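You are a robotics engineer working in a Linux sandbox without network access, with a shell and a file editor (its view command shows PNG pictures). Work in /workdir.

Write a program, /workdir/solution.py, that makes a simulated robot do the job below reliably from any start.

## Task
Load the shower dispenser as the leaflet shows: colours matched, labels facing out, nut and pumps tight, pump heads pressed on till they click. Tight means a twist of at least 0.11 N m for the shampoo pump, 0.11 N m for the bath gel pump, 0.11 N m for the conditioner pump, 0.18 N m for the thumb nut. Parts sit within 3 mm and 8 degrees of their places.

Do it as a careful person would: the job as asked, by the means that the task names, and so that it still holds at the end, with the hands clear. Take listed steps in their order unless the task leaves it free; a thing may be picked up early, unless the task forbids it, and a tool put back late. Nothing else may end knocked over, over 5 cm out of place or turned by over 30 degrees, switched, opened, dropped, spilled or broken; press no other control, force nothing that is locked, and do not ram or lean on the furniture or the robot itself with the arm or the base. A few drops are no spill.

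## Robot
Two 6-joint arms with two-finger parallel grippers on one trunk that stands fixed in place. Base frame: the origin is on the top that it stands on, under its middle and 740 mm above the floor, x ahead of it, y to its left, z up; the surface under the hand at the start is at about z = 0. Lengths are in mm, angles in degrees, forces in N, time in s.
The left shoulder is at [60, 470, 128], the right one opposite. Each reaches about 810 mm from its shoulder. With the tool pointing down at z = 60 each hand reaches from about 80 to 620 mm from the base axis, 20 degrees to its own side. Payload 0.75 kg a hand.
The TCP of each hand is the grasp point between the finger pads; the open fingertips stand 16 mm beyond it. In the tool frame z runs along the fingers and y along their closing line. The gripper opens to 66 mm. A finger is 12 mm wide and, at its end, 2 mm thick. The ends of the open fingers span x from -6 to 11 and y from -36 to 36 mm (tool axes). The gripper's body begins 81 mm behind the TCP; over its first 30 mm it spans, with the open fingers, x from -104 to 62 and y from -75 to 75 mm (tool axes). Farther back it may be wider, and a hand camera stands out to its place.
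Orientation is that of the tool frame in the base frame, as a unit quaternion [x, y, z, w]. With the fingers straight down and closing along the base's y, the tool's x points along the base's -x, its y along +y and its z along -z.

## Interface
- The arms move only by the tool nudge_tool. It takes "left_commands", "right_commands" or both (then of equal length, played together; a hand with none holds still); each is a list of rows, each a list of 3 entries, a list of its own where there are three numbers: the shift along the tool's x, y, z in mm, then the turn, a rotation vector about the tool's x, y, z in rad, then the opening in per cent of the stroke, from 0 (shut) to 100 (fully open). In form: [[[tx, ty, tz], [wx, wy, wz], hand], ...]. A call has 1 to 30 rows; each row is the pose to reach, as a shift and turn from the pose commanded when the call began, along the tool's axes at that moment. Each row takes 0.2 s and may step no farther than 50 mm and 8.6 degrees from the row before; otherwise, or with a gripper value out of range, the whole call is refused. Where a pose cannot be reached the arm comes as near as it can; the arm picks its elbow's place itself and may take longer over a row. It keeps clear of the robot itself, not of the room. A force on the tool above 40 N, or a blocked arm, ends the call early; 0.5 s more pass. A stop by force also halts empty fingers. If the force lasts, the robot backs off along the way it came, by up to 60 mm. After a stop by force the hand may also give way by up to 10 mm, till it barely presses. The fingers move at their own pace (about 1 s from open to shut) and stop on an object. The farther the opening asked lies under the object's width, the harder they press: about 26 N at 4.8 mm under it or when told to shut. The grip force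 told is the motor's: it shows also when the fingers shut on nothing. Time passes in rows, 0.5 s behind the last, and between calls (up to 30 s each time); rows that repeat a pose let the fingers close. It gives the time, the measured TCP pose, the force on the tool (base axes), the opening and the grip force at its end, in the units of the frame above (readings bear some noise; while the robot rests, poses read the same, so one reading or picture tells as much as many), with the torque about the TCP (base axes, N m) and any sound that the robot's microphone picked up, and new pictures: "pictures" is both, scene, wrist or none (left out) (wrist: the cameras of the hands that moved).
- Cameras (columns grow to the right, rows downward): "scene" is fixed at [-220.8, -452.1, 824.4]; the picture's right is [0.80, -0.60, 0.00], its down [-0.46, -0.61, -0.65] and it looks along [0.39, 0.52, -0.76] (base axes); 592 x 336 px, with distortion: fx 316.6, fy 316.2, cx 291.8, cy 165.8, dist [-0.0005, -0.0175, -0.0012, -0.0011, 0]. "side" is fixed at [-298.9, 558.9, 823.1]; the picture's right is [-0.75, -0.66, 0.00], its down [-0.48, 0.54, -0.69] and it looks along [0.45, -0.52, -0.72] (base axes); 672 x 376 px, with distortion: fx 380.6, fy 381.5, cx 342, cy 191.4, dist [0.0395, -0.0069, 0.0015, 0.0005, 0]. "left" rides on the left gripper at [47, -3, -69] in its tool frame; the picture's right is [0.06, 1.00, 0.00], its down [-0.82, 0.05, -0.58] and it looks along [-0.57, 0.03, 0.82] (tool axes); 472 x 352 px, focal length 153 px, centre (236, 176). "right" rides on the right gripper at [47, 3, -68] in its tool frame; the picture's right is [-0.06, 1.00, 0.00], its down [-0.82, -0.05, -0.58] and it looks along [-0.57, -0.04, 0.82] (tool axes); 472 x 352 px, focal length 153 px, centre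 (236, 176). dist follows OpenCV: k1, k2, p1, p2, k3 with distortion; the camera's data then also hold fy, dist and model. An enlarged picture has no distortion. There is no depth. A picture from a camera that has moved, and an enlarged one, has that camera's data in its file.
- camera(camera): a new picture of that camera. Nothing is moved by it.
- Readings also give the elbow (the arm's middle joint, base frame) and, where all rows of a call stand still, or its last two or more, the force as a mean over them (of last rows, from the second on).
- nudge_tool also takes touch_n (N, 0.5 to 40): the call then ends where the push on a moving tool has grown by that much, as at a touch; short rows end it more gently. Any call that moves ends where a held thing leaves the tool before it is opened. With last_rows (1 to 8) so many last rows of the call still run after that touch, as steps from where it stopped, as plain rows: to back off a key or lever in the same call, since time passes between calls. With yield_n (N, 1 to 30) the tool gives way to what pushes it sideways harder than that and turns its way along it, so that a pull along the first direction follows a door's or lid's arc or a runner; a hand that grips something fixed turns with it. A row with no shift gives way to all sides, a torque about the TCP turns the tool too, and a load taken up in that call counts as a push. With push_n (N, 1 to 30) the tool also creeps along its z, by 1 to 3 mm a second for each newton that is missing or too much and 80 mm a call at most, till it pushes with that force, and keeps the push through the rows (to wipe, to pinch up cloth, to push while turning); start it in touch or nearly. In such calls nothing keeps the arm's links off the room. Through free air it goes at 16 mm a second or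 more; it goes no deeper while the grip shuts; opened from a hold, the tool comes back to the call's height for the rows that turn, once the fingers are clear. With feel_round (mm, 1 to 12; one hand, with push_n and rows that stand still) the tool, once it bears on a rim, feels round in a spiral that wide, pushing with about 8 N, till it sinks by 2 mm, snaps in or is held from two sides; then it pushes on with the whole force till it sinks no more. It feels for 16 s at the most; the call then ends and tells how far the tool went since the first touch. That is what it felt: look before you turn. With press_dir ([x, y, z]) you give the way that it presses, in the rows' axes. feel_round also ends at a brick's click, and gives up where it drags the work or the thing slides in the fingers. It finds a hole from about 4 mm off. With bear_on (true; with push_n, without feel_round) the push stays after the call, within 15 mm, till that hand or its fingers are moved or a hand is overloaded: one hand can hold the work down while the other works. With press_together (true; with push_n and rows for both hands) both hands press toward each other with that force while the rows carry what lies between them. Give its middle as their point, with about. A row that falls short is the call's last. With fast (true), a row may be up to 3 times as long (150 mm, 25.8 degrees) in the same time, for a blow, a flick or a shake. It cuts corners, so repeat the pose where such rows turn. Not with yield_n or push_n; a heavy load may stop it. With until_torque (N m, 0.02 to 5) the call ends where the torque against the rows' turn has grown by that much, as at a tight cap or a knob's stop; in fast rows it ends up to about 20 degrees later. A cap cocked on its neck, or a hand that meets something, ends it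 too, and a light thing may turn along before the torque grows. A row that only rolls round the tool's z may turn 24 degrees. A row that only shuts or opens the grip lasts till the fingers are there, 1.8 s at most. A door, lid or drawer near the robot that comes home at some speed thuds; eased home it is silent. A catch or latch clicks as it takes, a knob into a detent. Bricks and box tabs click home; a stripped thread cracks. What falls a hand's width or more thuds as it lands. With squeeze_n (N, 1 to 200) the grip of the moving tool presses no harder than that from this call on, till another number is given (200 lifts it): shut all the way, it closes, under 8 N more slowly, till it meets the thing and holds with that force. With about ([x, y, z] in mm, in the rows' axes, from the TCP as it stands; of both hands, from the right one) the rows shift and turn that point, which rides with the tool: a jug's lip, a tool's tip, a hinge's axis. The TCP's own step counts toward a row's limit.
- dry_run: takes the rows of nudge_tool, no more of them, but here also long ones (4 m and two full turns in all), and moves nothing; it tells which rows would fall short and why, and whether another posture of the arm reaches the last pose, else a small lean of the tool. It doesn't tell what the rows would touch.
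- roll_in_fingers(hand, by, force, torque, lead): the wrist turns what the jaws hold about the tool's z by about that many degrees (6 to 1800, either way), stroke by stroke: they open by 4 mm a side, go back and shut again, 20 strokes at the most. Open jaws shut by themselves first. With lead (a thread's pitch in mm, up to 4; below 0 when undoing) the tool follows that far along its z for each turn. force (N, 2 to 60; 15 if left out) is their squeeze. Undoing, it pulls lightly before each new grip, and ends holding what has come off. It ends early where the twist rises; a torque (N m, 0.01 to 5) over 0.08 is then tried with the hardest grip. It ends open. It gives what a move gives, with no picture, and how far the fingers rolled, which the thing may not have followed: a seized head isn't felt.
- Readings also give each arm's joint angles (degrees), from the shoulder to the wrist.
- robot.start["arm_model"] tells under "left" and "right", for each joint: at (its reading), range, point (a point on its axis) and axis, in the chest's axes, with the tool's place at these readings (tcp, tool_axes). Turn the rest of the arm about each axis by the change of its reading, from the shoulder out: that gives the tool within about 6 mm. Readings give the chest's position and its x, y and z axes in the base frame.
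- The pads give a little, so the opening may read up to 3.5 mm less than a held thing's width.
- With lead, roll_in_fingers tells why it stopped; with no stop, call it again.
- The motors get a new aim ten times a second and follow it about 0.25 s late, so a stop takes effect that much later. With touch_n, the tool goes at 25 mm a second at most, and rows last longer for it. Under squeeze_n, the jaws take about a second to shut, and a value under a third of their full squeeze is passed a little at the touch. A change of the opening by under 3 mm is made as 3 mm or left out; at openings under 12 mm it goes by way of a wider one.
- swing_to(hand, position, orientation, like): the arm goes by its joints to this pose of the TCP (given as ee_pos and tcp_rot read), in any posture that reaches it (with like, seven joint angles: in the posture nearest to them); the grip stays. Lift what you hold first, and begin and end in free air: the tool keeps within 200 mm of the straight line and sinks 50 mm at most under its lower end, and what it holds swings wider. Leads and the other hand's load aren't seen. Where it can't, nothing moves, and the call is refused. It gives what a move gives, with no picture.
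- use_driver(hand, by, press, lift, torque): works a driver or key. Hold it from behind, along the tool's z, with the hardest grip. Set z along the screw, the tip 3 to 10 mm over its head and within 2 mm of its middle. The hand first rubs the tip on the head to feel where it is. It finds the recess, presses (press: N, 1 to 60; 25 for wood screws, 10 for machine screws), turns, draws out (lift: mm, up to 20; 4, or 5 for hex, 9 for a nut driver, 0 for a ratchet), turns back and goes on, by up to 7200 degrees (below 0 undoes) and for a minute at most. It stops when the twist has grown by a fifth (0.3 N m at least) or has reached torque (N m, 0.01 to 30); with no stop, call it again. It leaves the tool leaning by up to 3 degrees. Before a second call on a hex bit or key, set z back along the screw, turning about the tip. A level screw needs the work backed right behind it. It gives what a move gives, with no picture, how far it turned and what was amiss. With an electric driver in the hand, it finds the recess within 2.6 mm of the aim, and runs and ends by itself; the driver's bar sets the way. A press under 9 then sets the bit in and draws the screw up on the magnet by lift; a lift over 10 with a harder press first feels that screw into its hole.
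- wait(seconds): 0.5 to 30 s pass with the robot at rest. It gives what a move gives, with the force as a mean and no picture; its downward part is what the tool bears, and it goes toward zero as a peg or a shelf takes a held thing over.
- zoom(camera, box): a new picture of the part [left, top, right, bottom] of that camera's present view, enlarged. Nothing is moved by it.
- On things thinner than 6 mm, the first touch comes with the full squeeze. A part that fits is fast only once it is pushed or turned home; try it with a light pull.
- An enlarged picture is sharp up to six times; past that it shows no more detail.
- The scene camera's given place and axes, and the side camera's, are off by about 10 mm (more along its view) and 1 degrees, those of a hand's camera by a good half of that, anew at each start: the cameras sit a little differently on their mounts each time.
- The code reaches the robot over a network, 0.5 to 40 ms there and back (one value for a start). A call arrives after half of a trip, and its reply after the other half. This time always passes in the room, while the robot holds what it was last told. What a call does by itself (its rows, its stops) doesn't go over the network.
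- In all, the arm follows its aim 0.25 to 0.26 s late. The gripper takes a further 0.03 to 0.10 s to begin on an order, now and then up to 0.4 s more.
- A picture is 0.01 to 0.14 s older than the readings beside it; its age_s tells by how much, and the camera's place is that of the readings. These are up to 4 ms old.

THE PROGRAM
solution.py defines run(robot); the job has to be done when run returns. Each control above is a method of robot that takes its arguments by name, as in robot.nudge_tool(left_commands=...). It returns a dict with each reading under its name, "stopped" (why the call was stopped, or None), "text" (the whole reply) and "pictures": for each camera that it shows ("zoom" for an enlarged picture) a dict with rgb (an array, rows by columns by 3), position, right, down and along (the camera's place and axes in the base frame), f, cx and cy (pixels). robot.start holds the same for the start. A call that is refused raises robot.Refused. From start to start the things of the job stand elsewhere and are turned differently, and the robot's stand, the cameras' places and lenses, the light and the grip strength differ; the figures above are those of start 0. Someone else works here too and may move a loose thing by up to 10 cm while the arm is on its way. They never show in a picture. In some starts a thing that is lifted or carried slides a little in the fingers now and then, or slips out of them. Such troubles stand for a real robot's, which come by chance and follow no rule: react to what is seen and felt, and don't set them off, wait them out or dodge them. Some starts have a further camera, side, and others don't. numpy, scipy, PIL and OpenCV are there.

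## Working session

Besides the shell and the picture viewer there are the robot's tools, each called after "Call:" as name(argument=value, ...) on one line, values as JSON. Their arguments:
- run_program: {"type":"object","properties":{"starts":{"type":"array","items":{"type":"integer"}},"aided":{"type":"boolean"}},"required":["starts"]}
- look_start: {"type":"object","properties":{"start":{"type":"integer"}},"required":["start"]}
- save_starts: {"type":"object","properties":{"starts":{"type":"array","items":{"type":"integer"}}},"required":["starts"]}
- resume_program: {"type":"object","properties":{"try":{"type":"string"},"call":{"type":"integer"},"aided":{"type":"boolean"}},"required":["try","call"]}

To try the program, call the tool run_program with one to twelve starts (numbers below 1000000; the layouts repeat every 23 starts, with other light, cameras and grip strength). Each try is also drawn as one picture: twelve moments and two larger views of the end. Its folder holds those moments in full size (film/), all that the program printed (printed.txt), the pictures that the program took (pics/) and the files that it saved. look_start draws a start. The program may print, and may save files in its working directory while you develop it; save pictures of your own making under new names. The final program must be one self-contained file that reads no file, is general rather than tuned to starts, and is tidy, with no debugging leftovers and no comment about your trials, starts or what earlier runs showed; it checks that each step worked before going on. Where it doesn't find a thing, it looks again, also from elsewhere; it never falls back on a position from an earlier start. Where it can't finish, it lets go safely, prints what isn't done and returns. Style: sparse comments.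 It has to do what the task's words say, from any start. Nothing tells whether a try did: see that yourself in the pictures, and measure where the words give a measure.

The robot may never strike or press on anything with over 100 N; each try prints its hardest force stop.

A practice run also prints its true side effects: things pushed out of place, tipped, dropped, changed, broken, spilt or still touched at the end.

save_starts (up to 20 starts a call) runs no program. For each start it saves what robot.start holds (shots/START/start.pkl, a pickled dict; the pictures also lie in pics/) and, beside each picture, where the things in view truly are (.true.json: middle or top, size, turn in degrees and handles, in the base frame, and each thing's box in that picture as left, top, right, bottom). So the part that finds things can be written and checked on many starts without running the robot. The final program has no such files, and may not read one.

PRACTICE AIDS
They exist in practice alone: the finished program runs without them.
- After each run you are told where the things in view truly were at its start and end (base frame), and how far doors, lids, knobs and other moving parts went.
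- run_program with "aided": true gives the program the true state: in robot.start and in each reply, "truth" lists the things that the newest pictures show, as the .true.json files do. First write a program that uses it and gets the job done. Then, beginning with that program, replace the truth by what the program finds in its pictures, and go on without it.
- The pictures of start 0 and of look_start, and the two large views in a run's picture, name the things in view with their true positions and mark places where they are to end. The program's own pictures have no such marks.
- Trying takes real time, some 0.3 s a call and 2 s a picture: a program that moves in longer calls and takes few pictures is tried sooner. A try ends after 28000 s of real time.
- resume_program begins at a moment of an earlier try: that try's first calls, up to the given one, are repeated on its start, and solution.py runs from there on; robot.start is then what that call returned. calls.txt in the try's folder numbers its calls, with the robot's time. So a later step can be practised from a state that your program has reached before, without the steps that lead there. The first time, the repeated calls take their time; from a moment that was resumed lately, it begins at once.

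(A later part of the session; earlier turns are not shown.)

View /workdir/runs/056_start58/film.png

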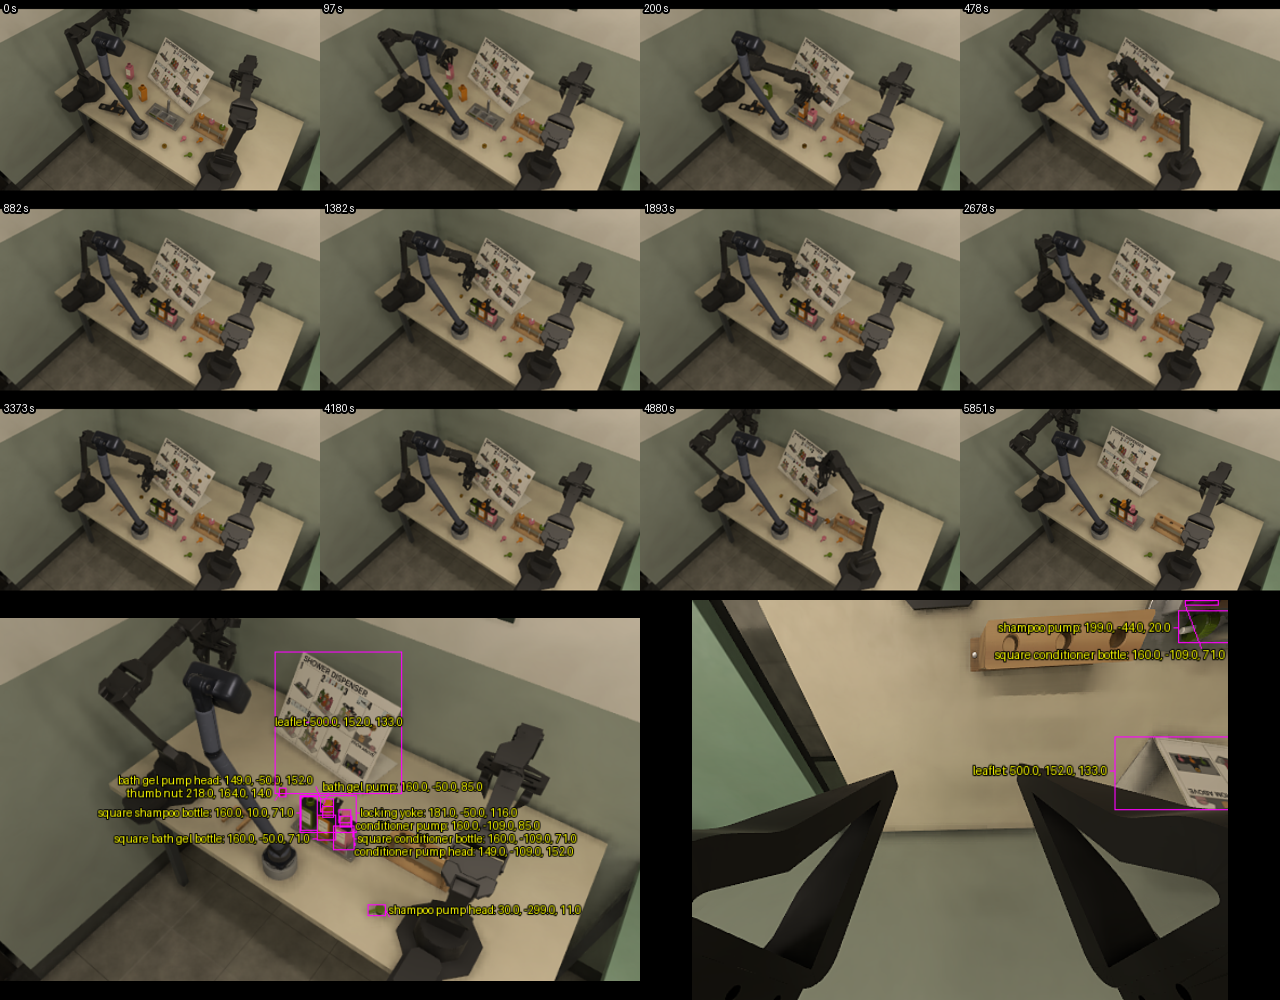

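```bash
cd /workdir; grep -n "!!\|patches #\|== \|< go " runs/056_start58/log.txt | awk -F'[ :]+' '{print}' | tail -150 | cut -c1-200 | grep -v "^$" | head -150
```

```text
5130:3262 4805.0       < go right T([  60. -180.  320.] y-160 l180) q[ 90. -11.  84.   0. 106.  70.]
5131:3266 4808.2       < go right T([  80. -300.  320.] y-97 l180) q[ 83. -33. 102.  -0. 111.   0.]
5132:3270 4810.9       < go right T([ 280. -330.  320.] y-148 l180) q[ 32. -16.  89.   0. 107.  -0.]
5133:3274 4814.9       < go right T([ 250. -160.  320.] y-52 l180) q[ 58.   4.  67.  -0. 109. -70.]
5134:3275 4814.9       patches #78 shampoo pump [[201.0, -85.0, 31.0], [327.0, -101.0, 53.0], [349.0, 19.0, 64.0]] truth {'c': [199.0, -44.0, 19.0], 'tilt': 84, 'yaw': 120.0, 'z': [-7.0, 46.0]}
5135:3278 4826.6       < go right T([ 298.4 -110.4  142.9] y-97 l165) q[ 53.   7.  99.   9.  61. -34.]
5136:3282 4829.5       < go right T([ 152.5 -125.3  160.5] y-80 l150) q[ 66. -14. 124.  23.  47. -46.]
5137:3286 4832.5       < go right T([221.5 -44.9 164. ] y-110 l180) q[69. 20. 76.  0. 85. -1.]
5139:3287 4832.5         patches #79 shampoo pump [[200.0, -85.0, 29.0], [201.0, -92.0, 58.0]] truth {'c': [199.0, -44.0, 19.0], 'tilt': 84, 'yaw': 120.0, 'z': [-7.0, 46.0]}
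5191:3290 4839.4         < go right T([ 249.2 -111.4  149.2] y-172 l180) q[62. 10. 92. -0. 78. 54.]
5201:3294 4844.4 == put off shampoo pump
5206:3297 4847.3         < go right T([ 245.6 -225.   270.8] y-126 l180) q[ 53. -10.  93.   0.  97.  -1.]
5211:3304 4850.9         < go right T([ 216.6 -256.7  171.7] y-130 l180) q[ 53. -17. 118.   0.  78.   3.]
5223:3316 4861.0       !! drop bath gel pump T([158.1 -51.3 253.5] y30 l0)
5232:3325 4869.1         < go right T([124.3 -52.9 253.3] y-179 l150) q[ 95.  11.  76. -30.  94.  92.]
5241:3332 4874.9       < go right T([171.8  -7.4 272.5] y-103 l180) q[ 76.  30.  38.   0. 112.  -1.]
5242:3336 4877.5       < go right T([ 66.1 -56.9 256.4] y-143 l165) q[ 95.   5.  80. -13.  87.  58.]
5243:3340 4881.1       < go right T([244.4 -90.7 256.4] y-63 l165) q[ 58.   7.  76.  12.  88. -59.]
5244:3341 4881.1       patches #80 bath gel pump [[343.0, 1.0, 46.0]] truth {'c': [258.0, -194.0, 11.0], 'tilt': 83, 'yaw': 39.0, 'z': [-14.0, 37.0]}
5245:3344 4887.8       < go right T([ 290. -450.  320.] y180 l180) q[  5. -22.  94.  -0. 107.   5.]
5246:3347 4892.8       < go left T([264.7 -57.6 153.4] y139 l165) q[71. 35. 54. -8. 78. 31.]
5247:3351 4895.6       < go left T([416.9  39.5 153.4] y103 l165) q[ 48.  33.  57.   7.  77. -30.]
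5248:3355 4899.2       < go left T([301.5 -15.4 174.5] y31 l180) q[ 64.  45.  31.   0. 105. -85.]
5250:3356 4899.2         patches #81 bath gel pump [] truth {'c': [258.0, -194.0, 11.0], 'tilt': 83, 'yaw': 39.0, 'z': [-14.0, 37.0]}
5253:3359 4905.4       < go left T([290. 450. 320.] y180 l180) q[  5. -22.  94.  -0. 107.   5.]
5254:3362 4909.5       < go right T([150. -70. 320.] y-103 l180) q[ 77.  15.  52.   0. 113.  -0.]
5255:3366 4912.5       < go right T([  60. -180.  320.] y-160 l180) q[ 90. -11.  85.  -0. 106.  70.]
5256:3370 4915.6       < go right T([  80. -300.  320.] y-97 l180) q[ 83. -33. 102.   0. 111.  -0.]
5257:3374 4918.4       < go right T([ 280. -330.  320.] y-148 l180) q[ 32. -16.  89.   0. 107.  -0.]
5258:3378 4922.3       < go right T([ 250. -160.  320.] y-52 l180) q[ 58.   4.  67.  -0. 109. -70.]
5259:3379 4922.3       patches #82 bath gel pump [[214.0, -183.0, 21.0], [218.0, -168.0, 4.0], [224.0, -251.0, 166.0]] truth {'c': [258.0, -194.0, 11.0], 'tilt': 83, 'yaw': 39.0, 'z': [-14.0, 37.0]}
5260:3382 4931.4       < go right T([ 311.6 -223.1  132.8] y-110 l165) q[ 40.  -6. 117.   9.  56. -34.]
5261:3386 4935.5       < go right T([ 165.8 -189.7  150.4] y173 l150) q[ 89.  -9. 120. -31.  74. 106.]
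5262:3390 4939.3       < go right T([ 240.  -145.5  153.8] y-118 l180) q[ 61.   4. 100.  -0.  77.  -1.]
5264:3391 4939.3         patches #83 bath gel pump [[214.0, -183.0, 21.0], [226.0, -170.0, -13.0], [230.0, -213.0, 55.0]] truth {'c': [258.0, -194.0, 11.0], 'tilt': 83, 'yaw': 39.0, 'z': [-14.0, 37.0]
5310:3394 4945.0         < go right T([ 227.8 -150.3  142.4] y-143 l180) q[ 62.   2. 104.   0.  74.  26.]
5317:3403 4952.6           < go right T([ 295.4 -209.1   58.2] y-19 l177) q[  46.    8.  114.    3.   59. -117.]
5330:3421 4966.1           < go right T([  64.3 -160.5   68.9] y-1 l175) q[ 92.  -1. 124.  -6.  57. -84.]
5336:3432 4977.7         < go right T([   4.8 -118.2  272.5] y-107 l180) q[99. -0. 82. -0. 98. 26.]
5337:3436 4979.9         < go right T([ -98.6 -201.9  256.4] y-109 l165) q[129. -15. 102. -13.  85.  58.]
5338:3440 4983.1         < go right T([  89.5 -151.5  256.4] y-44 l165) q[ 77. -13. 100.  13.  85. -59.]
5339:3441 4983.1         patches #84 bath gel pump [[-18.0, -164.0, 22.0], [-20.0, -170.0, 55.0]] truth {'c': [30.0, -163.0, 11.0], 'tilt': 83, 'yaw': 30.0, 'z': [-16.0, 38.0]}
5340:3444 4988.0         < go right T([  29.  -171.2  150.6] y-8 l150) q[  77.   -8.  120.   31.   74. -105.]
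5341:3448 4992.0         < go right T([-112.2 -179.2  133. ] y-83 l165) q[125.  -9. 120.  -8.  56.  32.]
5342:3454 4995.3         < go right T([  -0.2 -122.6  154.1] y-106 l180) q[100.   1. 104.   0.  76.  25.]
5344:3455 4995.3           patches #85 bath gel pump [[-16.0, -163.0, 21.0], [-8.0, -161.0, 49.0], [-5.0, -148.0, -14.0]] truth {'c': [30.0, -163.0, 11.0], 'tilt': 83, 'yaw': 30.0, 'z': [-16.0, 38.0]}
5391:3458 5001.2         < go right T([ -73.9 -128.1  141.8] y-41 l180) q[102.  -0. 107.  -0.  73.  53.]
5396:3464 5004.7         < go right T([ -21.1 -162.6   65.5] y179 l148) q[122.  12. 115. -28.  75. 135.]
5407:3481 5018.8       < go right T([163.1 -54.  269.1] y150 l131) q[55. 10. 83. 49. 90. 85.]
5444:3510 5037.1         < go right T([124.3 -52.9 253.3] y-179 l150) q[ 95.  11.  76. -30.  95.  92.]
5452:3515 5041.8         < go right T([157.  -49.8 193.5] y-103 l180) q[77. 14. 78.  0. 88.  0.]
5455:3520 5043.9         < go right T([157.  -49.8 160.5] y-103 l180) q[77. 15. 83.  0. 82. -0.]
5547:3634 5148.0         < go right T([124.3 -52.9 243.8] y-179 l150) q[ 95.  11.  77. -30.  93.  93.]
5553:3636 5148.0 == done bath gel pump
5554:3636 5148.0 == checkpoint pump_orange call 3636
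5559:3639 5152.1         < go right T([ 250.4 -293.3  270.9] y-136 l180) q[ 43. -18. 101.   0.  98.  -1.]
5565:3646 5156.1         < go right T([ 216.8 -319.1  171.7] y-136 l180) q[ 44. -26. 126.   0.  80.   0.]
5576:3661 5167.7       !! drop conditioner pump T([ 183.  -144.8  250.2] y9 l0)
5582:3668 5173.4       < go right T([ 203.7 -104.4  272.5] y-111 l180) q[ 69.   7.  73.  -0. 100.  -1.]
5583:3672 5176.1       < go right T([  89.7 -134.2  256.4] y-146 l165) q[ 92. -10.  97. -13.  85.  58.]
5584:3676 5179.5       < go right T([ 270.  -195.6  256.4] y-76 l165) q[ 45.  -8.  95.  13.  85. -59.]
5585:3677 5179.5       patches #86 conditioner pump [[130.0, -187.0, 20.0], [137.0, -185.0, 60.0]] truth {'c': [167.0, -160.0, 14.0], 'tilt': 87, 'yaw': 215.0, 'z': [-11.0, 39.0]}
5586:3680 5184.9       < go right T([ 169.5 -212.8  149.1] y-38 l150) q[  46.  -13.  124.   31.   74. -106.]
5587:3684 5190.4       < go right T([  84.6 -202.   149.1] y-170 l150) q[106. -15. 126. -31.  74. 106.]
5588:3688 5194.2       < go right T([ 145.9 -144.3  152.6] y-104 l180) q[ 75.  -2. 108.   0.  75.  -1.]
5590:3689 5194.2         patches #87 conditioner pump [[131.0, -186.0, 14.0], [131.0, -188.0, 50.0]] truth {'c': [167.0, -160.0, 14.0], 'tilt': 87, 'yaw': 215.0, 'z': [-11.0, 39.0]}
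5648:3692 5200.9         < go right T([ 122.  -159.7  139.7] y-100 l180) q[ 79.  -5. 113.  -0.  72.  -1.]
5654:3699 5204.5         < go right T([ 127.  -188.8   64.8] y-142 l153) q[ 91. -13. 142. -35.  39.  79.]
5665:3715 5219.9       < go right T([ 147.4 -112.8  266.7] y16 l119) q[105.  -5. 108. -61.  84. -79.]
5718:3753 5248.3         < go right T([ 124.2 -111.9  253.3] y-179 l150) q[ 96.   0.  91. -30.  92.  94.]
5726:3758 5253.0         < go right T([ 156.2 -109.1  193.5] y-105 l180) q[75.  3. 93.  0. 84. -0.]
5729:3763 5255.2         < go right T([ 156.2 -109.1  160.5] y-105 l180) q[75.  4. 98.  0. 78. -0.]
5859:3920 5398.6         < go right T([ 124.2 -111.9  243.7] y-179 l150) q[ 96.  -0.  93. -30.  90.  95.]
5865:3922 5398.6 == done conditioner pump
5866:3922 5398.6 == checkpoint pump_pink call 3922
5871:3925 5402.3         < go right T([ 249.5 -112.3  149.2] y-172 l180) q[62. 10. 92.  0. 78. 54.]
5884:3932 5410.0         < go right T([ 249.7 -112.3  148.3] y-172 l180) q[62. 10. 93.  0. 77. 54.]
5897:3939 5417.6         < go right T([ 249.7 -112.5  148.5] y-172 l180) q[62. 10. 92.  0. 77. 54.]
5907:3943 5423.4 == put off shampoo pump
5912:3946 5425.2         < go right T([ 249.7 -112.1  148.5] y-172 l180) q[62. 10. 92.  0. 77. 54.]
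5925:3953 5432.8         < go right T([ 249.3 -112.3  148.4] y-172 l180) q[62. 10. 92. -0. 78. 54.]
5938:3960 5440.3         < go right T([ 249.4 -112.3  148.3] y-172 l180) q[62. 11. 92.  0. 78. 54.]
5948:3964 5446.1 == put off shampoo pump
5949:3964 5446.1 == FAILED shampoo pump the shampoo pump could not be fitted
5951:3967 5449.7   < go right T([ 290. -450.  320.] y180 l180) q[  5. -22.  94.   0. 108.   4.]
5956:3970 5453.1         < go right T([ 176.4 -269.5  144.6] y-119 l180) q[ 60. -22. 128.  -0.  74.  -1.]
5963:3978 5457.3         < go right T([ 151.8 -306.5   63.6] y-165 l170) q[ 69. -28. 150. -10.  52.  61.]
5979:3996 5471.3       !! drop bath gel head T([156.3 -48.6 183.2] y-0 l0)
5988:4005 5478.6         < go right T([125.4 -52.7 269.2] y-179 l150) q[ 95.  12.  72. -30.  97.  90.]
5998:4012 5485.3       < go right T([173.1  -7.  272.5] y-103 l180) q[ 76.  29.  39.   0. 112.  -1.]
5999:4016 5488.0       < go right T([ 67.2 -56.3 256.4] y-143 l165) q[ 95.   5.  80. -13.  87.  58.]
6000:4020 5491.6       < go right T([245.5 -90.5 256.4] y-63 l165) q[ 58.   7.  77.  13.  88. -58.]
6001:4021 5491.6       patches #88 bath gel head [[104.0, -183.0, 17.0]] truth {'c': [104.0, -180.0, 9.0], 'tilt': 77, 'yaw': 17.0, 'z': [-11.0, 29.0]}
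6002:4024 5496.7       < go right T([ 146.3 -205.8  146. ] y-33 l150) q[  51.  -12.  125.   31.   73. -107.]
6003:4029 5502.7       < go right T([  60.7 -202.5  146. ] y-164 l150) q[112. -14. 127. -31.  74. 107.]
6004:4033 5505.9       < go right T([ 136.9 -151.8  149.5] y-129 l180) q[ 76.  -3. 110.   0.  74.  25.]
6006:4034 5505.9         patches #89 bath gel head [[103.0, -183.0, 9.0], [75.0, -173.0, -24.0]] truth {'c': [104.0, -180.0, 9.0], 'tilt': 77, 'yaw': 17.0, 'z': [-11.0, 29.0]}
6055:4037 5520.6         < go right T([ 134.8 -161.7  135.2] y-129 l180) q[ 76.  -5. 114.  -0.  71.  25.]
6065:4050 5528.2           < go right T([  94.2 -185.4   61.7] y-121 l163) q[ 91. -11. 138. -18.  42.  45.]
6079:4067 5542.2           < go right T([  20.8 -213.8   64.6] y-53 l147) q[ 75. -13. 146.  44.  48. -86.]
6085:4080 5554.2         < go right T([  10.4 -147.3  272.5] y-80 l180) q[99. -5. 87. -0. 98. -1.]
6086:4084 5556.6         < go right T([ -79.  -227.4  256.4] y-109 l165) q[129. -21. 107. -12.  85.  57.]
6087:4088 5559.6         < go right T([ 119.3 -188.4  256.4] y-52 l165) q[ 69. -19. 106.  13.  86. -59.]
6088:4089 5559.6         patches #90 bath gel head [[13.0, -203.0, 13.0]] truth {'c': [12.0, -209.0, 9.0], 'tilt': 77, 'yaw': 94.0, 'z': [-11.0, 29.0]}
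6089:4092 5564.9         < go right T([  60.4 -208.2  142.2] y-16 l150) q[  68.  -15.  129.   31.   73. -107.]
6090:4096 5570.3         < go right T([ -23.6 -232.9  142.2] y-144 l150) q[133. -17. 131. -31.  73. 108.]
6091:4100 5574.1         < go right T([  10.3 -157.5  145.6] y-80 l180) q[ 99.  -5. 113.   0.  73.  -1.]
6093:4101 5574.1           patches #91 bath gel head [[12.0, -204.0, 10.0], [29.0, -197.0, -29.0], [24.0, -200.0, 45.0]] truth {'c': [12.0, -209.0, 9.0], 'tilt': 77, 'yaw': 94.0, 'z': [-11.0, 29.0]}
6146:4104 5588.2         < go right T([  19.8 -162.4  135. ] y-82 l180) q[ 97.  -7. 115.   0.  71.  -1.]
6155:4112 5594.4           < go right T([  14.3 -217.    60.6] y-42 l143) q[  78.  -20.  155.   56.   35. -104.]
6168:4125 5605.0           < go right T([  11.  -169.2   64.2] y-13 l140) q[118.  15. 113. -29.  82. -37.]
6177:4138 5618.4         < go right T([  42.3 -120.6  143.5] y-113 l180) q[ 93.   1. 106.   0.  74.  26.]
6184:4144 5621.5         < go right T([  20.2 -156.8   62.5] y-61 l180) q[ 97.   1. 122.  -0.  57. -22.]
6197:4156 5631.0       < go right T([158.5 -49.1 205.7] y-151 l180) q[77. 15. 75.  0. 90. 48.]
6235:4184 5650.8         < go right T([125.4 -52.7 269.2] y-179 l150) q[ 95.  11.  72. -30.  97.  90.]
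6243:4186 5650.8 == done bath gel head
6244:4186 5650.8 == checkpoint head_orange call 4186
6249:4189 5656.1         < go right T([ 117.8 -182.5  144.3] y-100 l180) q[ 79. -10. 117.   0.  72.  -1.]
6256:4196 5659.5         < go right T([  99.8 -223.3   63.2] y-150 l180) q[ 81. -11. 136.  -0.  55.  51.]
6273:4211 5670.1       !! drop conditioner head T([ 156.4 -109.2  182.7] y-0 l0)
6282:4220 5677.5         < go right T([ 124.5 -112.   269.2] y-179 l150) q[ 96.  -0.  88. -30.  94.  93.]
6292:4227 5684.2       < go right T([173.6 -67.2 272.5] y-105 l180) q[ 74.  13.  64.   0. 103.  -1.]
6293:4231 5686.8       < go right T([  64.3 -109.8  256.4] y-142 l165) q[ 96.  -5.  92. -13.  85.  58.]
6294:4235 5690.2       < go right T([ 246.6 -152.   256.4] y-68 l165) q[ 53.  -4.  90.  13.  86. -59.]
6295:4236 5690.2       patches #92 conditioner head [[79.0, -200.0, 14.0]] truth {'c': [81.0, -195.0, 11.0], 'tilt': 180, 'yaw': 118.0, 'z': [0.0, 21.0]}
6296:4239 5695.5       < go right T([ 123.9 -216.8  142.8] y-30 l150) q[  54.  -15.  129.   31.   73. -107.]
6297:4243 5701.0       < go right T([  36.2 -220.4  142.8] y-158 l150) q[119. -17. 131. -31.  73. 108.]
6298:4247 5704.8       < go right T([  87.5 -155.5  146.3] y-94 l180) q[ 85.  -5. 113.  -0.  73.  -1.]
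6300:4248 5704.8         patches #93 conditioner head [[79.0, -201.0, 7.0]] truth {'c': [81.0, -195.0, 11.0], 'tilt': 180, 'yaw': 118.0, 'z': [0.0, 21.0]}
6364:4251 5719.8         < go right T([  89.8 -159.5  121.5] y-94 l180) q[ 85.  -5. 117.   0.  68.  -1.]
6375:4261 5729.1           < go right T([  68.1 -198.    56.6] y-153 l129) q[123.   1. 144. -61.  62. 140.]
6392:4275 5742.5           < go right T([   8.  -203.2   61.1] y-45 l141) q[111.  17. 111. -14.  89. -19.]
6399:4288 5753.9         < go right T([  10.4 -147.3  272.5] y-80 l180) q[99. -6. 88. -0. 98. -1.]
6400:4292 5756.3         < go right T([ -79.  -227.4  256.4] y-109 l165) q[129. -21. 107. -13.  86.  58.]
6401:4296 5759.3         < go right T([ 119.3 -188.4  256.4] y-52 l165) q[ 69. -19. 106.  13.  86. -59.]
6402:4297 5759.3         patches #94 conditioner head [[14.0, -205.0, 13.0], [7.0, -216.0, 60.0], [21.0, -195.0, 151.0]] truth {'c': [14.0, -209.0, 9.0], 'tilt': 76, 'yaw': 92.0, 'z': [-11.0, 29.0]}
6403:4300 5764.6         < go right T([  61.7 -210.7  142. ] y-17 l150) q[  67.  -16.  130.   31.   73. -107.]
6404:4304 5769.9         < go right T([ -22.8 -235.3  142. ] y-144 l150) q[133. -18. 131. -31.  73. 107.]
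6405:4308 5773.8         < go right T([  11.6 -160.2  145.5] y-80 l180) q[ 99.  -6. 113.   0.  73.  -1.]
6407:4309 5773.8           patches #95 conditioner head [[15.0, -204.0, 10.0], [30.0, -197.0, -28.0]] truth {'c': [14.0, -209.0, 9.0], 'tilt': 76, 'yaw': 92.0, 'z': [-11.0, 29.0]}
6448:4312 5787.7         < go right T([  22.6 -162.1  134.9] y-82 l180) q[ 97.  -6. 115.   0.  71.  -1.]
6457:4320 5794.2           < go right T([  16.5 -216.8   60.8] y-43 l144) q[  78.  -20.  155.   55.   35. -101.]
6472:4332 5804.5           < go right T([  51.  -230.4   64.7] y-104 l139) q[ 87.  15. 115.   6.  91.   8.]
6481:4343 5813.8         < go right T([  65.4 -195.   143.5] y-90 l180) q[ 89. -13. 121.  -0.  73.  -1.]
6488:4349 5817.5         < go right T([  61.8 -238.7   63. ] y-151 l180) q[ 90. -14. 139.  -0.  55.  60.]
6504:4364 5827.8       < go right T([ 159.6 -107.9  209.6] y-152 l178) q[74.  3. 91.  1. 85. 45.]
6542:4389 5845.6         < go right T([ 124.6 -111.9  269.2] y-179 l150) q[ 96.  -0.  88. -30.  94.  92.]
6550:4391 5845.6 == done conditioner head
6551:4391 5845.6 == checkpoint head_pink call 4391
6552:4394 5850.8 < go right T([ 290. -450.  320.] y180 l180) q[  5. -22.  94.   0. 108.   5.]
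```

```bash
cd /workdir; n=$(grep -n "drop bath gel head" runs/056_start71/log.txt | cut -d: -f1); sed -n "$n,\$p" runs/056_start71/log.txt | grep -v "fit#\|note make_out\|spout\|settle\|patches\|< home\|note press\|note slide" | cut -c1-200 | head -120; echo ======; n=$(grep -n "drop conditioner head" runs/056_start83/log.txt | cut -d: -f1); sed -n "$n,\$p" runs/056_start83/log.txt | grep -v "fit#\|note make_out\|spout\|patches\|< home\|note press\|note slide" | cut -c1-260 | head -50
```

```text
1619 1386.3           !! drop bath gel head T([  59.1 -244.    39.3] y0 l1)
1619 1386.3   > recover bath gel head the right arm was stopped: injected drop
1620 1387.0     < set_opening 0.0 -> 0.0 19N
1621 1388.4     < set_opening 37.2 -> 37.1 0N
1622 1389.5   > load bath gel head
1622 1389.5     > bring bath gel head
1626 1392.6       < go right T([  64.6 -201.9  266.9] y-90 l180) q[ 89. -17.  99.  -0.  97.  -2.]
1630 1395.1       < go right T([ -72.4 -272.1  236.9] y-80 l180) q[124. -24. 111.   0.  92.  24.]
1634 1398.1       < go right T([ 202.  -273.   236.9] y-100 l180) q[ 54. -22. 110.  -0.  92. -26.]
1638 1404.6       < go right T([  42.5 -251.5  140.8] y-15 l150) q[  68.  -24.  136.   31.   74. -107.]
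1642 1409.6       < go right T([ -44.7 -289.7  140.8] y-129 l150) q[149. -27. 138. -31.  76. 108.]
1646 1413.3       < go right T([ -15.  -219.1  145. ] y-72 l180) q[107. -16. 123.  -0.  73.  -1.]
1647 1413.3       > make_out bath gel head [  -7.48 -260.94   18.01] (.., .., ..) ((.., .., .., shampoo bottle), (bath gel bottle, bath gel pump, ..))
1647 1413.3       < make_out True
1647 1413.3       < make_out T([  -6.  -257.9   -1.9] y43 l0) mid [ -14. -265.    9.] truth {'c': [-11.0, -267.0, 11.0], 'tilt': 0, 'yaw': 43.0, 'z': [0.0, 21.0]}
1647 1413.3       > inspect bath gel head
1650 1426.1         < go right T([ -13.  -216.   136.1] y-73 l180) q[106. -15. 124.   0.  71.  -1.]
1653 1426.1       < plan_to_seat {0.7, right, {T([ 2.1  1.2 24. ] y-150 l180), 25.2, 7, T([0. 0. 0.] y0 l0)}, T([157.9 -47.5 141.6] y0 l0)}
1653 1426.1       > take right bath gel head {T([ 2.1  1.2 24. ] y-150 l180), 25.2, 7, T([0. 0. 0.] y0 l0)}
1656 1428.8         < go right T([  -5.5 -255.9   62. ] y-107 l180) q[107. -16. 140.  -0.  55.  34.]
1666 1435.2         < set_opening 0.0 -> 23.4 24N
1671 1440.0       < go right T([159.5 -46.5 207.8] y-150 l179) q[77. 15. 75. -0. 90. 46.]
1671 1440.0       > line_up right (10, 3) [0. 0. 0.]
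1716 1466.3       > slide_in right T([160.  -46.2 165.5] y-149 l179)
1718 1469.6       < slide_in True
1718 1469.6     > press right T([160.  -46.2 165.5] y-149 l179)
1720 1471.4         ! nudge_tool None ['heard: snap']
1721 1472.4     < press True
1721 1472.4     > let_go right 45
1723 1474.2       < set_opening 33.2 -> 33.5 0N
1724 1475.5     > check right bath gel head 0 2.2
1724 1475.5       > measure right bath gel head 0
1729 1479.2         < go right T([126.  -52.6 263.1] y-179 l150) q[ 95.  11.  73. -30.  96.  91.]
1731 1479.2         note measure 0.79 [-1.15 -0.02  0.87] [ 0.26  1.52 -0.06] tq 0.13 tw -0.01 F [-0.3, 6.3, -1.5]
1731 1479.2 == done bath gel head
1731 1479.2 == checkpoint head_orange call 1731
1731 1479.2 > do conditioner head
1731 1479.2   > load conditioner head
1731 1479.2     > bring conditioner head
1731 1479.2       > inspect conditioner head
1735 1484.6         < go right T([ 20.9 -92.9 137.3] y-110 l180) q[ 96.   6. 100.  -0.  74.  26.]
1739 1484.6       < plan_to_seat {1.8, right, {T([ 1.   0.6 24.3] y-150 l170), 25.2, 7, T([0. 0. 0.] y0 l0)}, T([ 156.8 -107.7  141.6] y0 l0)}
1739 1484.6       > take right conditioner head {T([ 1.   0.6 24.3] y-150 l170), 25.2, 7, T([0. 0. 0.] y0 l0)}
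1742 1488.0         < go right T([  -0.8 -105.    62.5] y-148 l170) q[105.   9. 113. -11.  56.  78.]
1753 1494.9         < set_opening 0.0 -> 23.4 24N
1758 1499.1       < go right T([ 157.9 -106.9  208. ] y-149 l169) q[79. -1. 95. -9. 79. 49.]
1758 1499.1       > line_up right (10, 3) [0. 0. 0.]
1762 1501.6           ! nudge_tool None ['heard: thud']
1763 1503.0         !! drop conditioner head T([ 157.9 -108.4  163.7] y-0 l0)
1763 1503.0   > recover conditioner head the right arm was stopped: injected drop
1764 1503.7     < set_opening 0.0 -> 0.0 19N
1765 1505.0     < set_opening 37.2 -> 37.1 0N
1766 1506.2   > load conditioner head
1766 1506.2     > check right conditioner head 0 1.0
1766 1506.2       > measure right conditioner head 0
1772 1510.6         < go right T([ 124.8 -112.3  263.1] y-179 l150) q[ 96.  -0.  88. -30.  94.  93.]
1774 1510.6         note measure 0.28 [ -2.89  -1.59 -18.29] [-11.36  10.13   9.31] tq 0.09 tw 0.08 F [1.1, -3.4, -1.7]
1774 1510.6   > recover conditioner head the conditioner head is not to be seen on the dispenser
1775 1512.8     < set_opening 65.9 -> 65.9 0N
1776 1514.0   > load conditioner head
1776 1514.0     > bring conditioner head
1779 1517.6       < go right T([173.1 -68.4 266.9] y-105 l180) q[ 74.  12.  66.  -0. 101.  -1.]
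1783 1520.2       < go right T([  63.4 -109.5  250.3] y-142 l165) q[ 96.  -6.  93. -13.  84.  59.]
1787 1523.6       < go right T([ 247.2 -151.4  250.3] y-68 l165) q[ 52.  -3.  91.  13.  85. -60.]
1792 1530.3       < go right T([ 105.6 -142.6  122. ] y13 l165) q[  74.    3.  109.   13.   76. -122.]
1797 1537.5       < go right T([  0.1 -86.5 139.5] y-131 l150) q[112.  -0. 114. -32.  57.  79.]
1802 1541.3       < go right T([ 94.7 -44.1 143.6] y-149 l180) q[85. 15. 87. -0. 79. 55.]
1803 1541.3       > make_out conditioner head [ 55.48 -60.65  16.67] (.., .., ..) ((.., .., .., shampoo bottle), (conditioner bottle, conditioner pump, ..))
1803 1541.3       < make_out True
1803 1541.3       < make_out T([ 52.3 -55.8  19.5] y140 l180) mid [ 60. -63.   9.] truth {'c': [64.0, -65.0, 11.0], 'tilt': 180, 'yaw': -40.0, 'z': [0.0, 21.0]}
1803 1541.3       > inspect conditioner head
1806 1556.3         < go right T([ 94.4 -60.7 115.5] y-179 l180) q[85. 13. 96.  0. 72. 84.]
1808 1556.3       < plan_to_seat None
1808 1556.3       > relay conditioner head
1817 1556.3         < plan_to_seat None
1819 1556.3         < plan_to_seat None
1824 1556.3         < plan_to_seat None
1825 1556.3         < plan_to_seat None
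1831 1556.3         < plan_to_seat None
1840 1556.3         < plan_to_seat None
1845 1556.3         < plan_to_seat None
1850 1556.3         < plan_to_seat None
1854 1556.3         < plan_to_seat None
1858 1556.3         < plan_to_seat None
1861 1556.3         < plan_to_seat {3.9, right, {T([ 0.1 -0.1 24.4] y-30 l160), 25.2, 7, T([0. 0. 0.] y0 l0)}, T([ 156.7 -107.7  141.6] y0 l0)}
1861 1556.3         > take right conditioner head {T([-1.6 -0.9  0.9] y-150 l20), 25.2, 12, T([0. 0. 0.] y0 l0)}
1865 1596.7           < go right T([ 53.1 -58.3  58.8] y-70 l159) q[ 87.   6. 116.  13.  36. -35.]
1872 1603.1             ! nudge_tool stopped in row 4 (right hand): the force on the tool passed its limit at 40 N (the reading ['stops so far: 1, the hardest at 40 N']
1872 1603.1   > recover conditioner head the right arm was stopped: stopped in row 4 (right hand): the force on the tool passed its
1873 1603.8     < set_opening 41.0 -> 41.0 0N
1874 1605.2 == put off conditioner head
1874 1605.2 > do conditioner head
1874 1605.2   > load conditioner head
1874 1605.2     > bring conditioner head
1874 1605.2       > inspect conditioner head
1877 1610.8           ! nudge_tool None ['heard: pop', 'stops so far: 1, the hardest at 40 N']
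1878 1611.5         < go right T([ 94.8 -60.3 116.6] y-179 l180) q[85. 13. 95.  0. 72. 84.]
1880 1611.5       < plan_to_seat None
1880 1611.5       > relay conditioner head
1888 1611.5         < plan_to_seat None
1888 1611.5         < plan_to_seat None
1888 1611.5         < plan_to_seat None
1888 1611.5         < plan_to_seat None
1888 1611.5         < plan_to_seat None
1888 1611.5         < plan_to_seat None
1888 1611.5         < plan_to_seat None
1888 1611.5         < plan_to_seat None
1888 1611.5         < plan_to_seat None
1888 1611.5         < plan_to_seat None
1888 1611.5         < plan_to_seat {3.9, right, {T([ 0.1 -0.1 24.4] y-30 l160), 25.2, 7, T([0. 0. 0.] y0 l0)}, T([ 156.7 -107.7  141.6] y0 l0)}
1888 1611.5         > take right conditioner head {T([-1.6 -0.9  0.9] y-150 l20), 25.2, 12, T([0. 0. 0.] y0 l0)}
1892 1653.0           < go right T([ 53.2 -58.3  58.7] y-70 l159) q[ 87.   8. 118.  13.  36. -32.]
1906 1662.3           < set_opening 0.0 -> 23.4 24N
1908 1663.6         > set_down right T([  60. -200.   21.] y90 l180)
1912 1667.8           < go right T([  58.7 -202.2   58.7] y-119 l158) q[101. -16. 146. -24.  36.  58.]
1917 1672.0           > let_go right
1919 1673.7             < set_opening 33.2 -> 33.5 0N
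1923 1677.4         < go right T([  65.7 -157.8  266.9] y-90 l180) q[89. -8. 92.  0. 96. -1.]
1927 1679.8         < go right T([ -37.9 -219.4  250.3] y-117 l165) q[121. -23. 110. -12.  85.  58.]
1931 1682.8         < go right T([ 168.  -214.3  250.3] y-63 l165) q[ 58. -21. 108.  13.  85. -60.]
======
1963 1640.8       !! drop conditioner head T([ 125.8 -107.4  172.7] y-3 l0)
1963 1640.8   > recover conditioner head the right arm was stopped: injected drop
1964 1641.5     < set_opening 0.0 -> 0.0 19N
1965 1642.8     < set_opening 37.2 -> 37.1 0N
1966 1644.0   > load conditioner head
1966 1644.0     > bring conditioner head
1970 1647.6       < go right T([133.3 -65.6 272.4] y-100 l180) q[ 80.  11.  67.   0. 102.   0.]
1974 1650.2       < go right T([  28.  -112.8  255.7] y-137 l165) q[102.  -6.  93. -13.  85.  59.]
1978 1653.5       < go right T([ 215.4 -147.   255.7] y-64 l165) q[ 57.  -6.  93.  13.  85. -59.]
1982 1659.6       < go right T([  88.  -121.   133.6] y17 l165) q[  78.    5.  103.   13.   79. -122.]
1989 1669.7       < go right T([-28.8 -64.  150.5] y-129 l150) q[116.  -0. 111. -31.  60.  78.]
1993 1674.0       < go right T([ 66.8 -36.8 155.3] y-146 l180) q[89. 16. 83.  0. 81. 55.]
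1994 1674.0       > make_out conditioner head [ 31.73 -60.6   22.88] (.., .., ..) ((.., .., .., shampoo bottle), (conditioner bottle, conditioner pump, ..))
1994 1674.0       < make_out True
1994 1674.0       < make_out T([ 34.3 -44.6  10.9] y15 l90) mid [ 27. -57.   8.] truth {'c': [21.0, -58.0, 10.0], 'tilt': 89, 'yaw': 103.0, 'z': [-8.0, 28.0]}
1994 1674.0       > inspect conditioner head
1997 1687.6         < go right T([ 75.1 -41.8 133.5] y-147 l180) q[88. 16. 88.  0. 77. 55.]
1999 1687.6       < plan_to_seat None
1999 1687.6       > relay conditioner head
2001 1687.6         < plan_to_seat None
2005 1687.6         < plan_to_seat {0.5, right, {T([ 2.1  1.2 24. ] y-150 l180), 25.2, 7, T([0. 0. 0.] y0 l0)}, T([ 163.3 -110.3  141.6] y-1 l0)}
2005 1687.6         > take right conditioner head {T([-8.3 11.7 22.2] y78 l105), 46.8, 13, T([0. 0. 0.] y0 l0)}
2008 1698.0           < go right T([ 28.6 -69.4  60.1] y106 l164) q[ 95.   7. 117.  -1.  40. 170.]
2010 1698.9           < settle True [0.0 1.0 0.5 | 0.0 0.3 -0.3]
2012 1700.0           < settle True [-0.6 0.8 0.9 | -0.2 -0.1 0.2]
2014 1700.9           < settle True [-0.5 -0.1 0.0 | 0.1 0.0 -0.2]
2015 1702.5           < set_opening 0.0 -> 45.2 25N
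2016 1703.4             ! nudge_tool None []
2016 1703.4   > recover conditioner head the right arm was stopped: out of reach
2017 1704.1     < set_opening 0.0 -> 45.2 25N
2018 1704.9       ! nudge_tool None []
2018 1704.9     > set_down right T([ 35.2 -45.9  11.1] y15 l87)
2022 1707.1       < go right T([ 29.  -68.   61.1] y105 l167) q[ 96.   9. 114.  -3.  45. 173.]
2024 1707.9       < settle True [-0.4 -0.1 0.6 | -0.1 -0.0 -0.1]
2027 1710.4       < settle True [-0.4 -0.1 0.5 | -0.2 0.3 0.0]
2028 1711.6       > let_go right
2030 1713.4         < set_opening 54.8 -> 55.4 0N
2031 1714.5           ! nudge_tool None []
2031 1714.5   > recover conditioner head the right arm was stopped: out of reach
2032 1715.3     < set_opening 55.4 -> 55.4 0N
2033 1716.0       ! nudge_tool None []
2033 1716.0 == put off conditioner head
2033 1716.0 > do conditioner head
2033 1716.0   > load conditioner head
2033 1716.0     > bring conditioner head
2033 1716.0       > inspect conditioner head
2037 1722.2         < go right T([ 75.1 -41.8 134.8] y-147 l180) q[88. 15. 88. -0. 77. 55.]
2039 1722.2       < plan_to_seat None
2039 1722.2       > relay conditioner head
2043 1722.2         < plan_to_seat None
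```

```bash
cd /workdir; n=$(grep -n "drop nut" runs/056_start58/log.txt | cut -d: -f1); sed -n "$n,+400p" runs/056_start58/log.txt | grep -v "fit#.*fit_apart\|fit#.*make_out\|spout\|< home\|note press\|note slide" | cut -c1-220 | uniq -c -f2 | head -70; echo; grep -n "no hand\|< make_out T(" runs/056_start22/log.txt runs/056_start49/log.txt | cut -c1-220 | head -30
```

```text
      1  418 315.0       !! drop nut T([209.1 -46.6 156.7] y-76 l0)
      1  418 315.0   > recover nut the right arm was stopped: injected drop
      1  419 315.7     < set_opening 0.0 -> 0.0 16N
      1  420 317.1     < set_opening 38.4 -> 38.2 0N
      1  421 318.3   > load nut
      1  421 318.3     > check right nut 5.9 2.2
      1  421 318.3       > measure right nut 5.9
      1  423 318.3         fit#214 view None  0.84 n771 [-2.0 -0.4 0.4 | 0.1 -1.0 -0.1] sd [0.1 0.1 0.2 | 0.1 0.1 0.1]
      1  423 318.3         fit#215 view None R 0.84 n773 [-2.1 -0.4 0.3 | 0.1 -1.0 -0.1] sd [0.1 0.1 0.3 | 0.1 0.1 0.1]
      1  427 321.6         < go right T([143.2  -3.4 227.4] y-126 l165) q[83. 14. 74. -7. 80. 29.]
      1  429 321.6         fit#216 view None  0.89 n816 [-1.1 -1.0 -0.2 | 0.4 -0.2 -0.2] sd [0.1 0.1 0.3 | 0.1 0.1 0.1]
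      1  429 321.6         fit#217 view None R 0.89 n818 [-1.1 -1.0 -0.2 | 0.5 -0.2 -0.2] sd [0.1 0.1 0.3 | 0.1 0.1 0.1]
      1  429 321.6         fit#218 measure brass  0.00 n655 [-0.6 -0.6 -0.1 | 0.1 -0.1 -0.0] sd [0.3 0.2 0.4 | 0.8 0.9 0.1]
      1  429 321.6         fit#219 measure brass R 0.00 n649 [-0.2 -0.3 -0.6 | -0.1 0.6 0.0] sd [0.4 0.4 0.4 | 1.7 1.6 0.3]
      1  429 321.6         note measure 0.0 [-0.59 -0.64  5.78] [ 0.1  -0.13 -0.  ] tq 0.01 tw 0.03 F [3.1, 14.8, 3.4] [143.0, -90.0, 126.0] [118.0, 133.0] 157.0 180
      1  429 321.6   > recover nut the nut is not to be seen on the dispenser
      1  430 322.9     < set_opening 65.9 -> 65.9 0N
      1  431 324.3   > load nut
      1  431 324.3     > bring nut
      1  434 326.2       < go right T([245.8 -25.5 272.5] y-139 l180) q[ 67.  32.  35.   0. 113.  27.]
      1  438 328.4       < go right T([117.9 -47.9 256.4] y-150 l165) q[ 88.   8.  76. -13.  88.  58.]
      1  442 332.3       < go right T([ 290.2 -101.2  256.4] y-69 l165) q[ 52.  10.  74.  13.  89. -59.]
      1  443 332.3       patches #3 nut [[139.0, -88.0, 130.0]] truth {'c': [143.0, -90.0, 126.0], 'tilt': 180, 'yaw': 157.0, 'z': [118.0, 133.0]}
      1  446 336.0       < go right T([240.1 -99.1 241.4] y-89 l165) q[ 60.   1.  87.   8.  79. -31.]
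      1  450 338.5       < go right T([ 51.8 -62.5 241.4] y-114 l165) q[95.  0. 89. -7. 78. 29.]
      1  454 340.6       < go right T([153.4 -45.4 262.4] y-102 l180) q[ 78.  16.  62.   0. 102.  -1.]
      1  455 340.6       > make_out nut [138.95 -88.34 129.97] (.., .., ..) ((.., .., .., shampoo bottle), (..))
      1  455 340.6         patches #4 nut [[138.0, -90.0, 128.0]] truth {'c': [143.0, -90.0, 126.0], 'tilt': 180, 'yaw': 157.0, 'z': [118.0, 133.0]}
      1  455 340.6         note make_out 0.48 152.06 [132.87 -89.7  129.65] 110.31 tq -0.03 tw 0.01 F [-3.5, -13.4, -6.7] [143.0, -90.0, 126.0] [118.0, 133.0] 157.0 180
      1  455 340.6         note make_out 0.47 138.17 [136.16 -97.31 134.66] 114.78 tq -0.03 tw 0.01 F [-3.5, -13.4, -6.7] [143.0, -90.0, 126.0] [118.0, 133.0] 157.0 180
      1  455 340.6         note make_out 0.49 140.04 [134.25 -85.01 133.4 ] 113.56 tq -0.03 tw 0.01 F [-3.5, -13.4, -6.7] [143.0, -90.0, 126.0] [118.0, 133.0] 157.0 180
      1  455 340.6         note make_out 0.82 179.27 [139.06 -90.59 134.54] 119.37 tq -0.03 tw 0.01 F [-3.5, -13.4, -6.7] [143.0, -90.0, 126.0] [118.0, 133.0] 157.0 180
      1  455 340.6         note make_out 0.44 141.76 [138.44 -97.55 134.35] 114.5 tq -0.03 tw 0.01 F [-3.5, -13.4, -6.7] [143.0, -90.0, 126.0] [118.0, 133.0] 157.0 180
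      1  455 340.6         note make_out 0.47 139.49 [141.72 -96.67 134.45] 114.58 tq -0.03 tw 0.01 F [-3.5, -13.4, -6.7] [143.0, -90.0, 126.0] [118.0, 133.0] 157.0 180
      1  455 340.6       < make_out True
      1  455 340.6       < make_out T([139.1 -90.6 134.5] y-113 l179) mid [139. -91. 127.] truth {'c': [143.0, -90.0, 126.0], 'tilt': 180, 'yaw': 157.0, 'z': [118.0, 133.0]}
      1  455 340.6       > inspect nut
      1  458 345.3         < go right T([153.6 -47.5 242. ] y-102 l180) q[78. 15. 68. -0. 97. -1.]
      1  459 345.3         fit#274 look brass R 0.98 n370 [-0.1 0.2 0.9 | 0.3 -0.3 0.4] sd [0.0 0.0 0.3 | 0.3 0.3 1.4]
      1  460 345.3         fit#275 look brass  0.97 n369 [-0.0 0.0 -0.1 | -0.0 0.0 -0.2] sd [0.0 0.0 0.3 | 0.3 0.3 0.8]
      1  460 345.3       < plan_to_seat None
      1  460 345.3       > relay nut
    250  464 345.3         < plan_to_seat None
      1  644 345.3         < plan_to_seat {9.0, right, {T([-0.6  2.3 18. ] y-75 l180), 26.4, 8, T([0. 0. 0.] y0 l0)}, T([208.1 -50.6 118.5] y-31 l0)}
      1  644 345.3         > take right nut {T([ 0.   1.8 -5.1] y90 l20), 26.4, 12, T([0. 0. 0.] y0 l0)}
      1  647 725.2           < go right T([137.2 -89.8 180.4] y157 l160) q[ 88.   9.  90. -19.  88. 113.]
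      1  648 725.2           fit#276 look brass  0.70 n506 [-0.5 -0.4 -0.3 | -0.6 0.0 0.3] sd [0.1 0.0 0.1 | 0.2 0.2 0.8]
      1  648 725.2           fit#277 look brass R 0.71 n512 [-0.5 -0.4 -0.3 | -0.8 0.1 0.9] sd [0.1 0.0 0.1 | 0.2 0.2 1.1]
      1  650 726.8           < settle True [-0.2 -1.0 0.4 | -0.2 0.0 -0.1]
      1  651 726.8           fit#278 look brass  0.71 n509 [-0.3 0.5 -0.7 | -0.1 0.0 0.0] sd [0.1 0.0 0.1 | 0.2 0.2 0.8]
      1  651 726.8           fit#279 look brass R 0.69 n526 [-0.3 0.5 -0.7 | -0.2 0.1 0.5] sd [0.1 0.0 0.1 | 0.2 0.2 1.1]
      1  652 727.9           < settle True [0.4 0.1 0.8 | 0.1 -0.2 -0.0]
      1  653 727.9           fit#280 look brass  0.70 n514 [0.8 -0.7 -0.8 | -0.1 -0.1 -0.1] sd [0.1 0.0 0.1 | 0.2 0.2 0.8]
      1  653 727.9           fit#281 look brass R 0.72 n513 [0.9 -0.7 -0.9 | -0.2 -0.1 0.0] sd [0.1 0.0 0.1 | 0.2 0.2 1.1]
      1  659 732.8           < settle False [0.0 -0.8 0.6 | -0.2 1.6 0.1]
      1  660 734.0           < set_opening 0.0 -> 25.9 24N
      1  662 735.3           fit#282 look_in_hand brass  0.77 n388 [0.9 -0.3 0.4 | 0.2 0.1 0.1] sd [0.1 0.0 0.1 | 0.2 0.2 0.5]
      1  662 735.3           fit#283 look_in_hand brass R 0.77 n395 [0.9 -0.3 0.4 | 0.3 0.1 1.5] sd [0.1 0.1 0.1 | 0.2 0.2 1.5]
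      1  662 735.3         > set_down right T([180. 160.  15.] y-1 l180)
      1  665 740.4           < go right T([180.3 156.5  58.9] y-91 l158) q[ 77.  50.  47.   6.  63. -14.]
      1  666 740.4           fit#284 look_in_hand brass  0.81 n394 [-0.0 -0.1 -0.1 | -0.0 0.1 0.1] sd [0.0 0.1 0.1 | 0.2 0.2 0.5]
      1  666 740.4           fit#285 look_in_hand brass R 0.82 n391 [-0.1 -0.1 -0.1 | -0.0 0.2 1.0] sd [0.0 0.1 0.1 | 0.2 0.2 1.4]
      1  667 741.2           < settle True [-0.7 0.2 -0.4 | 0.4 -0.0 -0.1]
      1  670 743.8           < settle True [-0.0 -0.6 0.4 | -0.0 -0.2 0.5]
      1  671 745.0           > let_go right
      1  673 746.9             < set_opening 34.4 -> 33.8 0N
      1  677 754.6         < go right T([ 290. -450.  320.] y180 l180) q[  5. -22.  94.  -0. 108.   5.]
      1  680 758.2         < go left T([189.  116.3 268.5] y111 l180) q[70.  4. 77.  0. 98.  1.]
      1  684 760.5         < go left T([255.5 214.2 252.4] y78 l165) q[ 45. -13. 101.  13.  84. -58.]
      1  688 763.7         < go left T([ 79.1 137.1 252.4] y145 l165) q[ 95. -10.  98. -13.  84.  60.]

runs/056_start22/log.txt:156: 153 122.7       < make_out T([303.4 301.1  27.4] y49 l91) mid [351. 260.  27.] truth {'c': [352.0, 260.0, 28.0], 'tilt': 90, 'yaw': -41.0, 'z': [-2.0, 57.0]}
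runs/056_start22/log.txt:253: 208 170.9       < make_out T([358.7 326.4  20.9] y-103 l90) mid [383. 268.  20.] truth {'c': [384.0, 269.0, 21.0], 'tilt': 90, 'yaw': 203.0, 'z': [0.0, 42.0]}
runs/056_start22/log.txt:637: 546 426.2       < make_out T([ 157.4 -122.1    2.8] y-0 l0) mid [ 157. -122.   10.] truth {'c': [163.0, -125.0, 8.0], 'tilt': 0, 'yaw': 26.0, 'z': [0.0, 15.0]}
runs/056_start22/log.txt:976: 882 758.2       < make_out T([341.9  70.   13.6] y-122 l84) mid [359.  98.  10.] truth {'c': [363.0, 98.0, 11.0], 'tilt': 83, 'yaw': 239.0, 'z': [-14.0, 37.0]}
runs/056_start22/log.txt:1212:1126 961.7       < make_out T([ 215.6 -205.8  113.7] y1 l0) mid [ 216. -206.   80.] truth {'c': [221.0, -208.0, 79.0], 'tilt': 0, 'yaw': -32.0, 'z': [10.0, 148.0]}
runs/056_start22/log.txt:1634:1535 1316.4       < make_out T([104.2   0.1  19.4] y-75 l180) mid [101.  10.   9.] truth {'c': [107.0, 8.0, 11.0], 'tilt': 180, 'yaw': 106.0, 'z': [0.0, 21.0]}
runs/056_start22/log.txt:1645:1542 1330.5   > recover shampoo head no hand can bring the shampoo head to its place
runs/056_start22/log.txt:1661:1552 1353.3   > recover shampoo head no hand can bring the shampoo head to its place
runs/056_start22/log.txt:1754:1613 1412.0       < make_out T([   6.6 -282.9    0.7] y8 l0) mid [  -4. -284.   11.] truth {'c': [4.0, -288.0, 11.0], 'tilt': 0, 'yaw': 8.0, 'z': [0.0, 21.0]}
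runs/056_start22/log.txt:1939:1736 1511.0       < make_out T([154.5 -58.7 152.5] y-33 l47) mid [140. -58. 157.] truth {'c': [146.0, -60.0, 157.0], 'tilt': 47, 'yaw': -17.0, 'z': [134.0, 179.0]}
runs/056_start22/log.txt:2029:1802 1575.1   > recover shampoo head no hand can bring the shampoo head to its place
runs/056_start22/log.txt:2045:1814 1601.9   > recover shampoo head no hand can bring the shampoo head to its place
runs/056_start22/log.txt:2061:1825 1629.1   > recover shampoo head no hand can bring the shampoo head to its place
runs/056_start22/log.txt:2079:1838 1658.3   > recover shampoo head no hand can bring the shampoo head to its place
runs/056_start22/log.txt:2095:1849 1685.6   > recover shampoo head no hand can bring the shampoo head to its place
runs/056_start22/log.txt:2111:1861 1713.2   > recover shampoo head no hand can bring the shampoo head to its place
runs/056_start49/log.txt:155: 148 127.6       < make_out T([59.8 52.2 21.5] y121 l91) mid [91. -2. 20.] truth {'c': [86.0, -2.0, 21.0], 'tilt': 90, 'yaw': -59.0, 'z': [0.0, 42.0]}
runs/056_start49/log.txt:165: 160 141.1   > recover conditioner bottle no hand can bring the conditioner bottle to its place
runs/056_start49/log.txt:178: 175 149.6   > recover conditioner bottle no hand can bring the conditioner bottle to its place
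runs/056_start49/log.txt:231: 207 179.0       < make_out T([180.1 123.1  18.6] y-170 l88) mid [243. 123.  20.] truth {'c': [237.0, 124.0, 21.0], 'tilt': 90, 'yaw': 0.0, 'z': [0.0, 42.0]}
runs/056_start49/log.txt:437: 422 335.1   > recover conditioner bottle no hand can bring the conditioner bottle to its place
runs/056_start49/log.txt:450: 429 343.6   > recover conditioner bottle no hand can bring the conditioner bottle to its place
runs/056_start49/log.txt:463: 436 351.6   > recover conditioner bottle no hand can bring the conditioner bottle to its place
runs/056_start49/log.txt:478: 443 359.7   > recover conditioner bottle no hand can bring the conditioner bottle to its place
runs/056_start49/log.txt:491: 450 367.5   > recover conditioner bottle no hand can bring the conditioner bottle to its place
runs/056_start49/log.txt:504: 457 375.6   > recover conditioner bottle no hand can bring the conditioner bottle to its place
```

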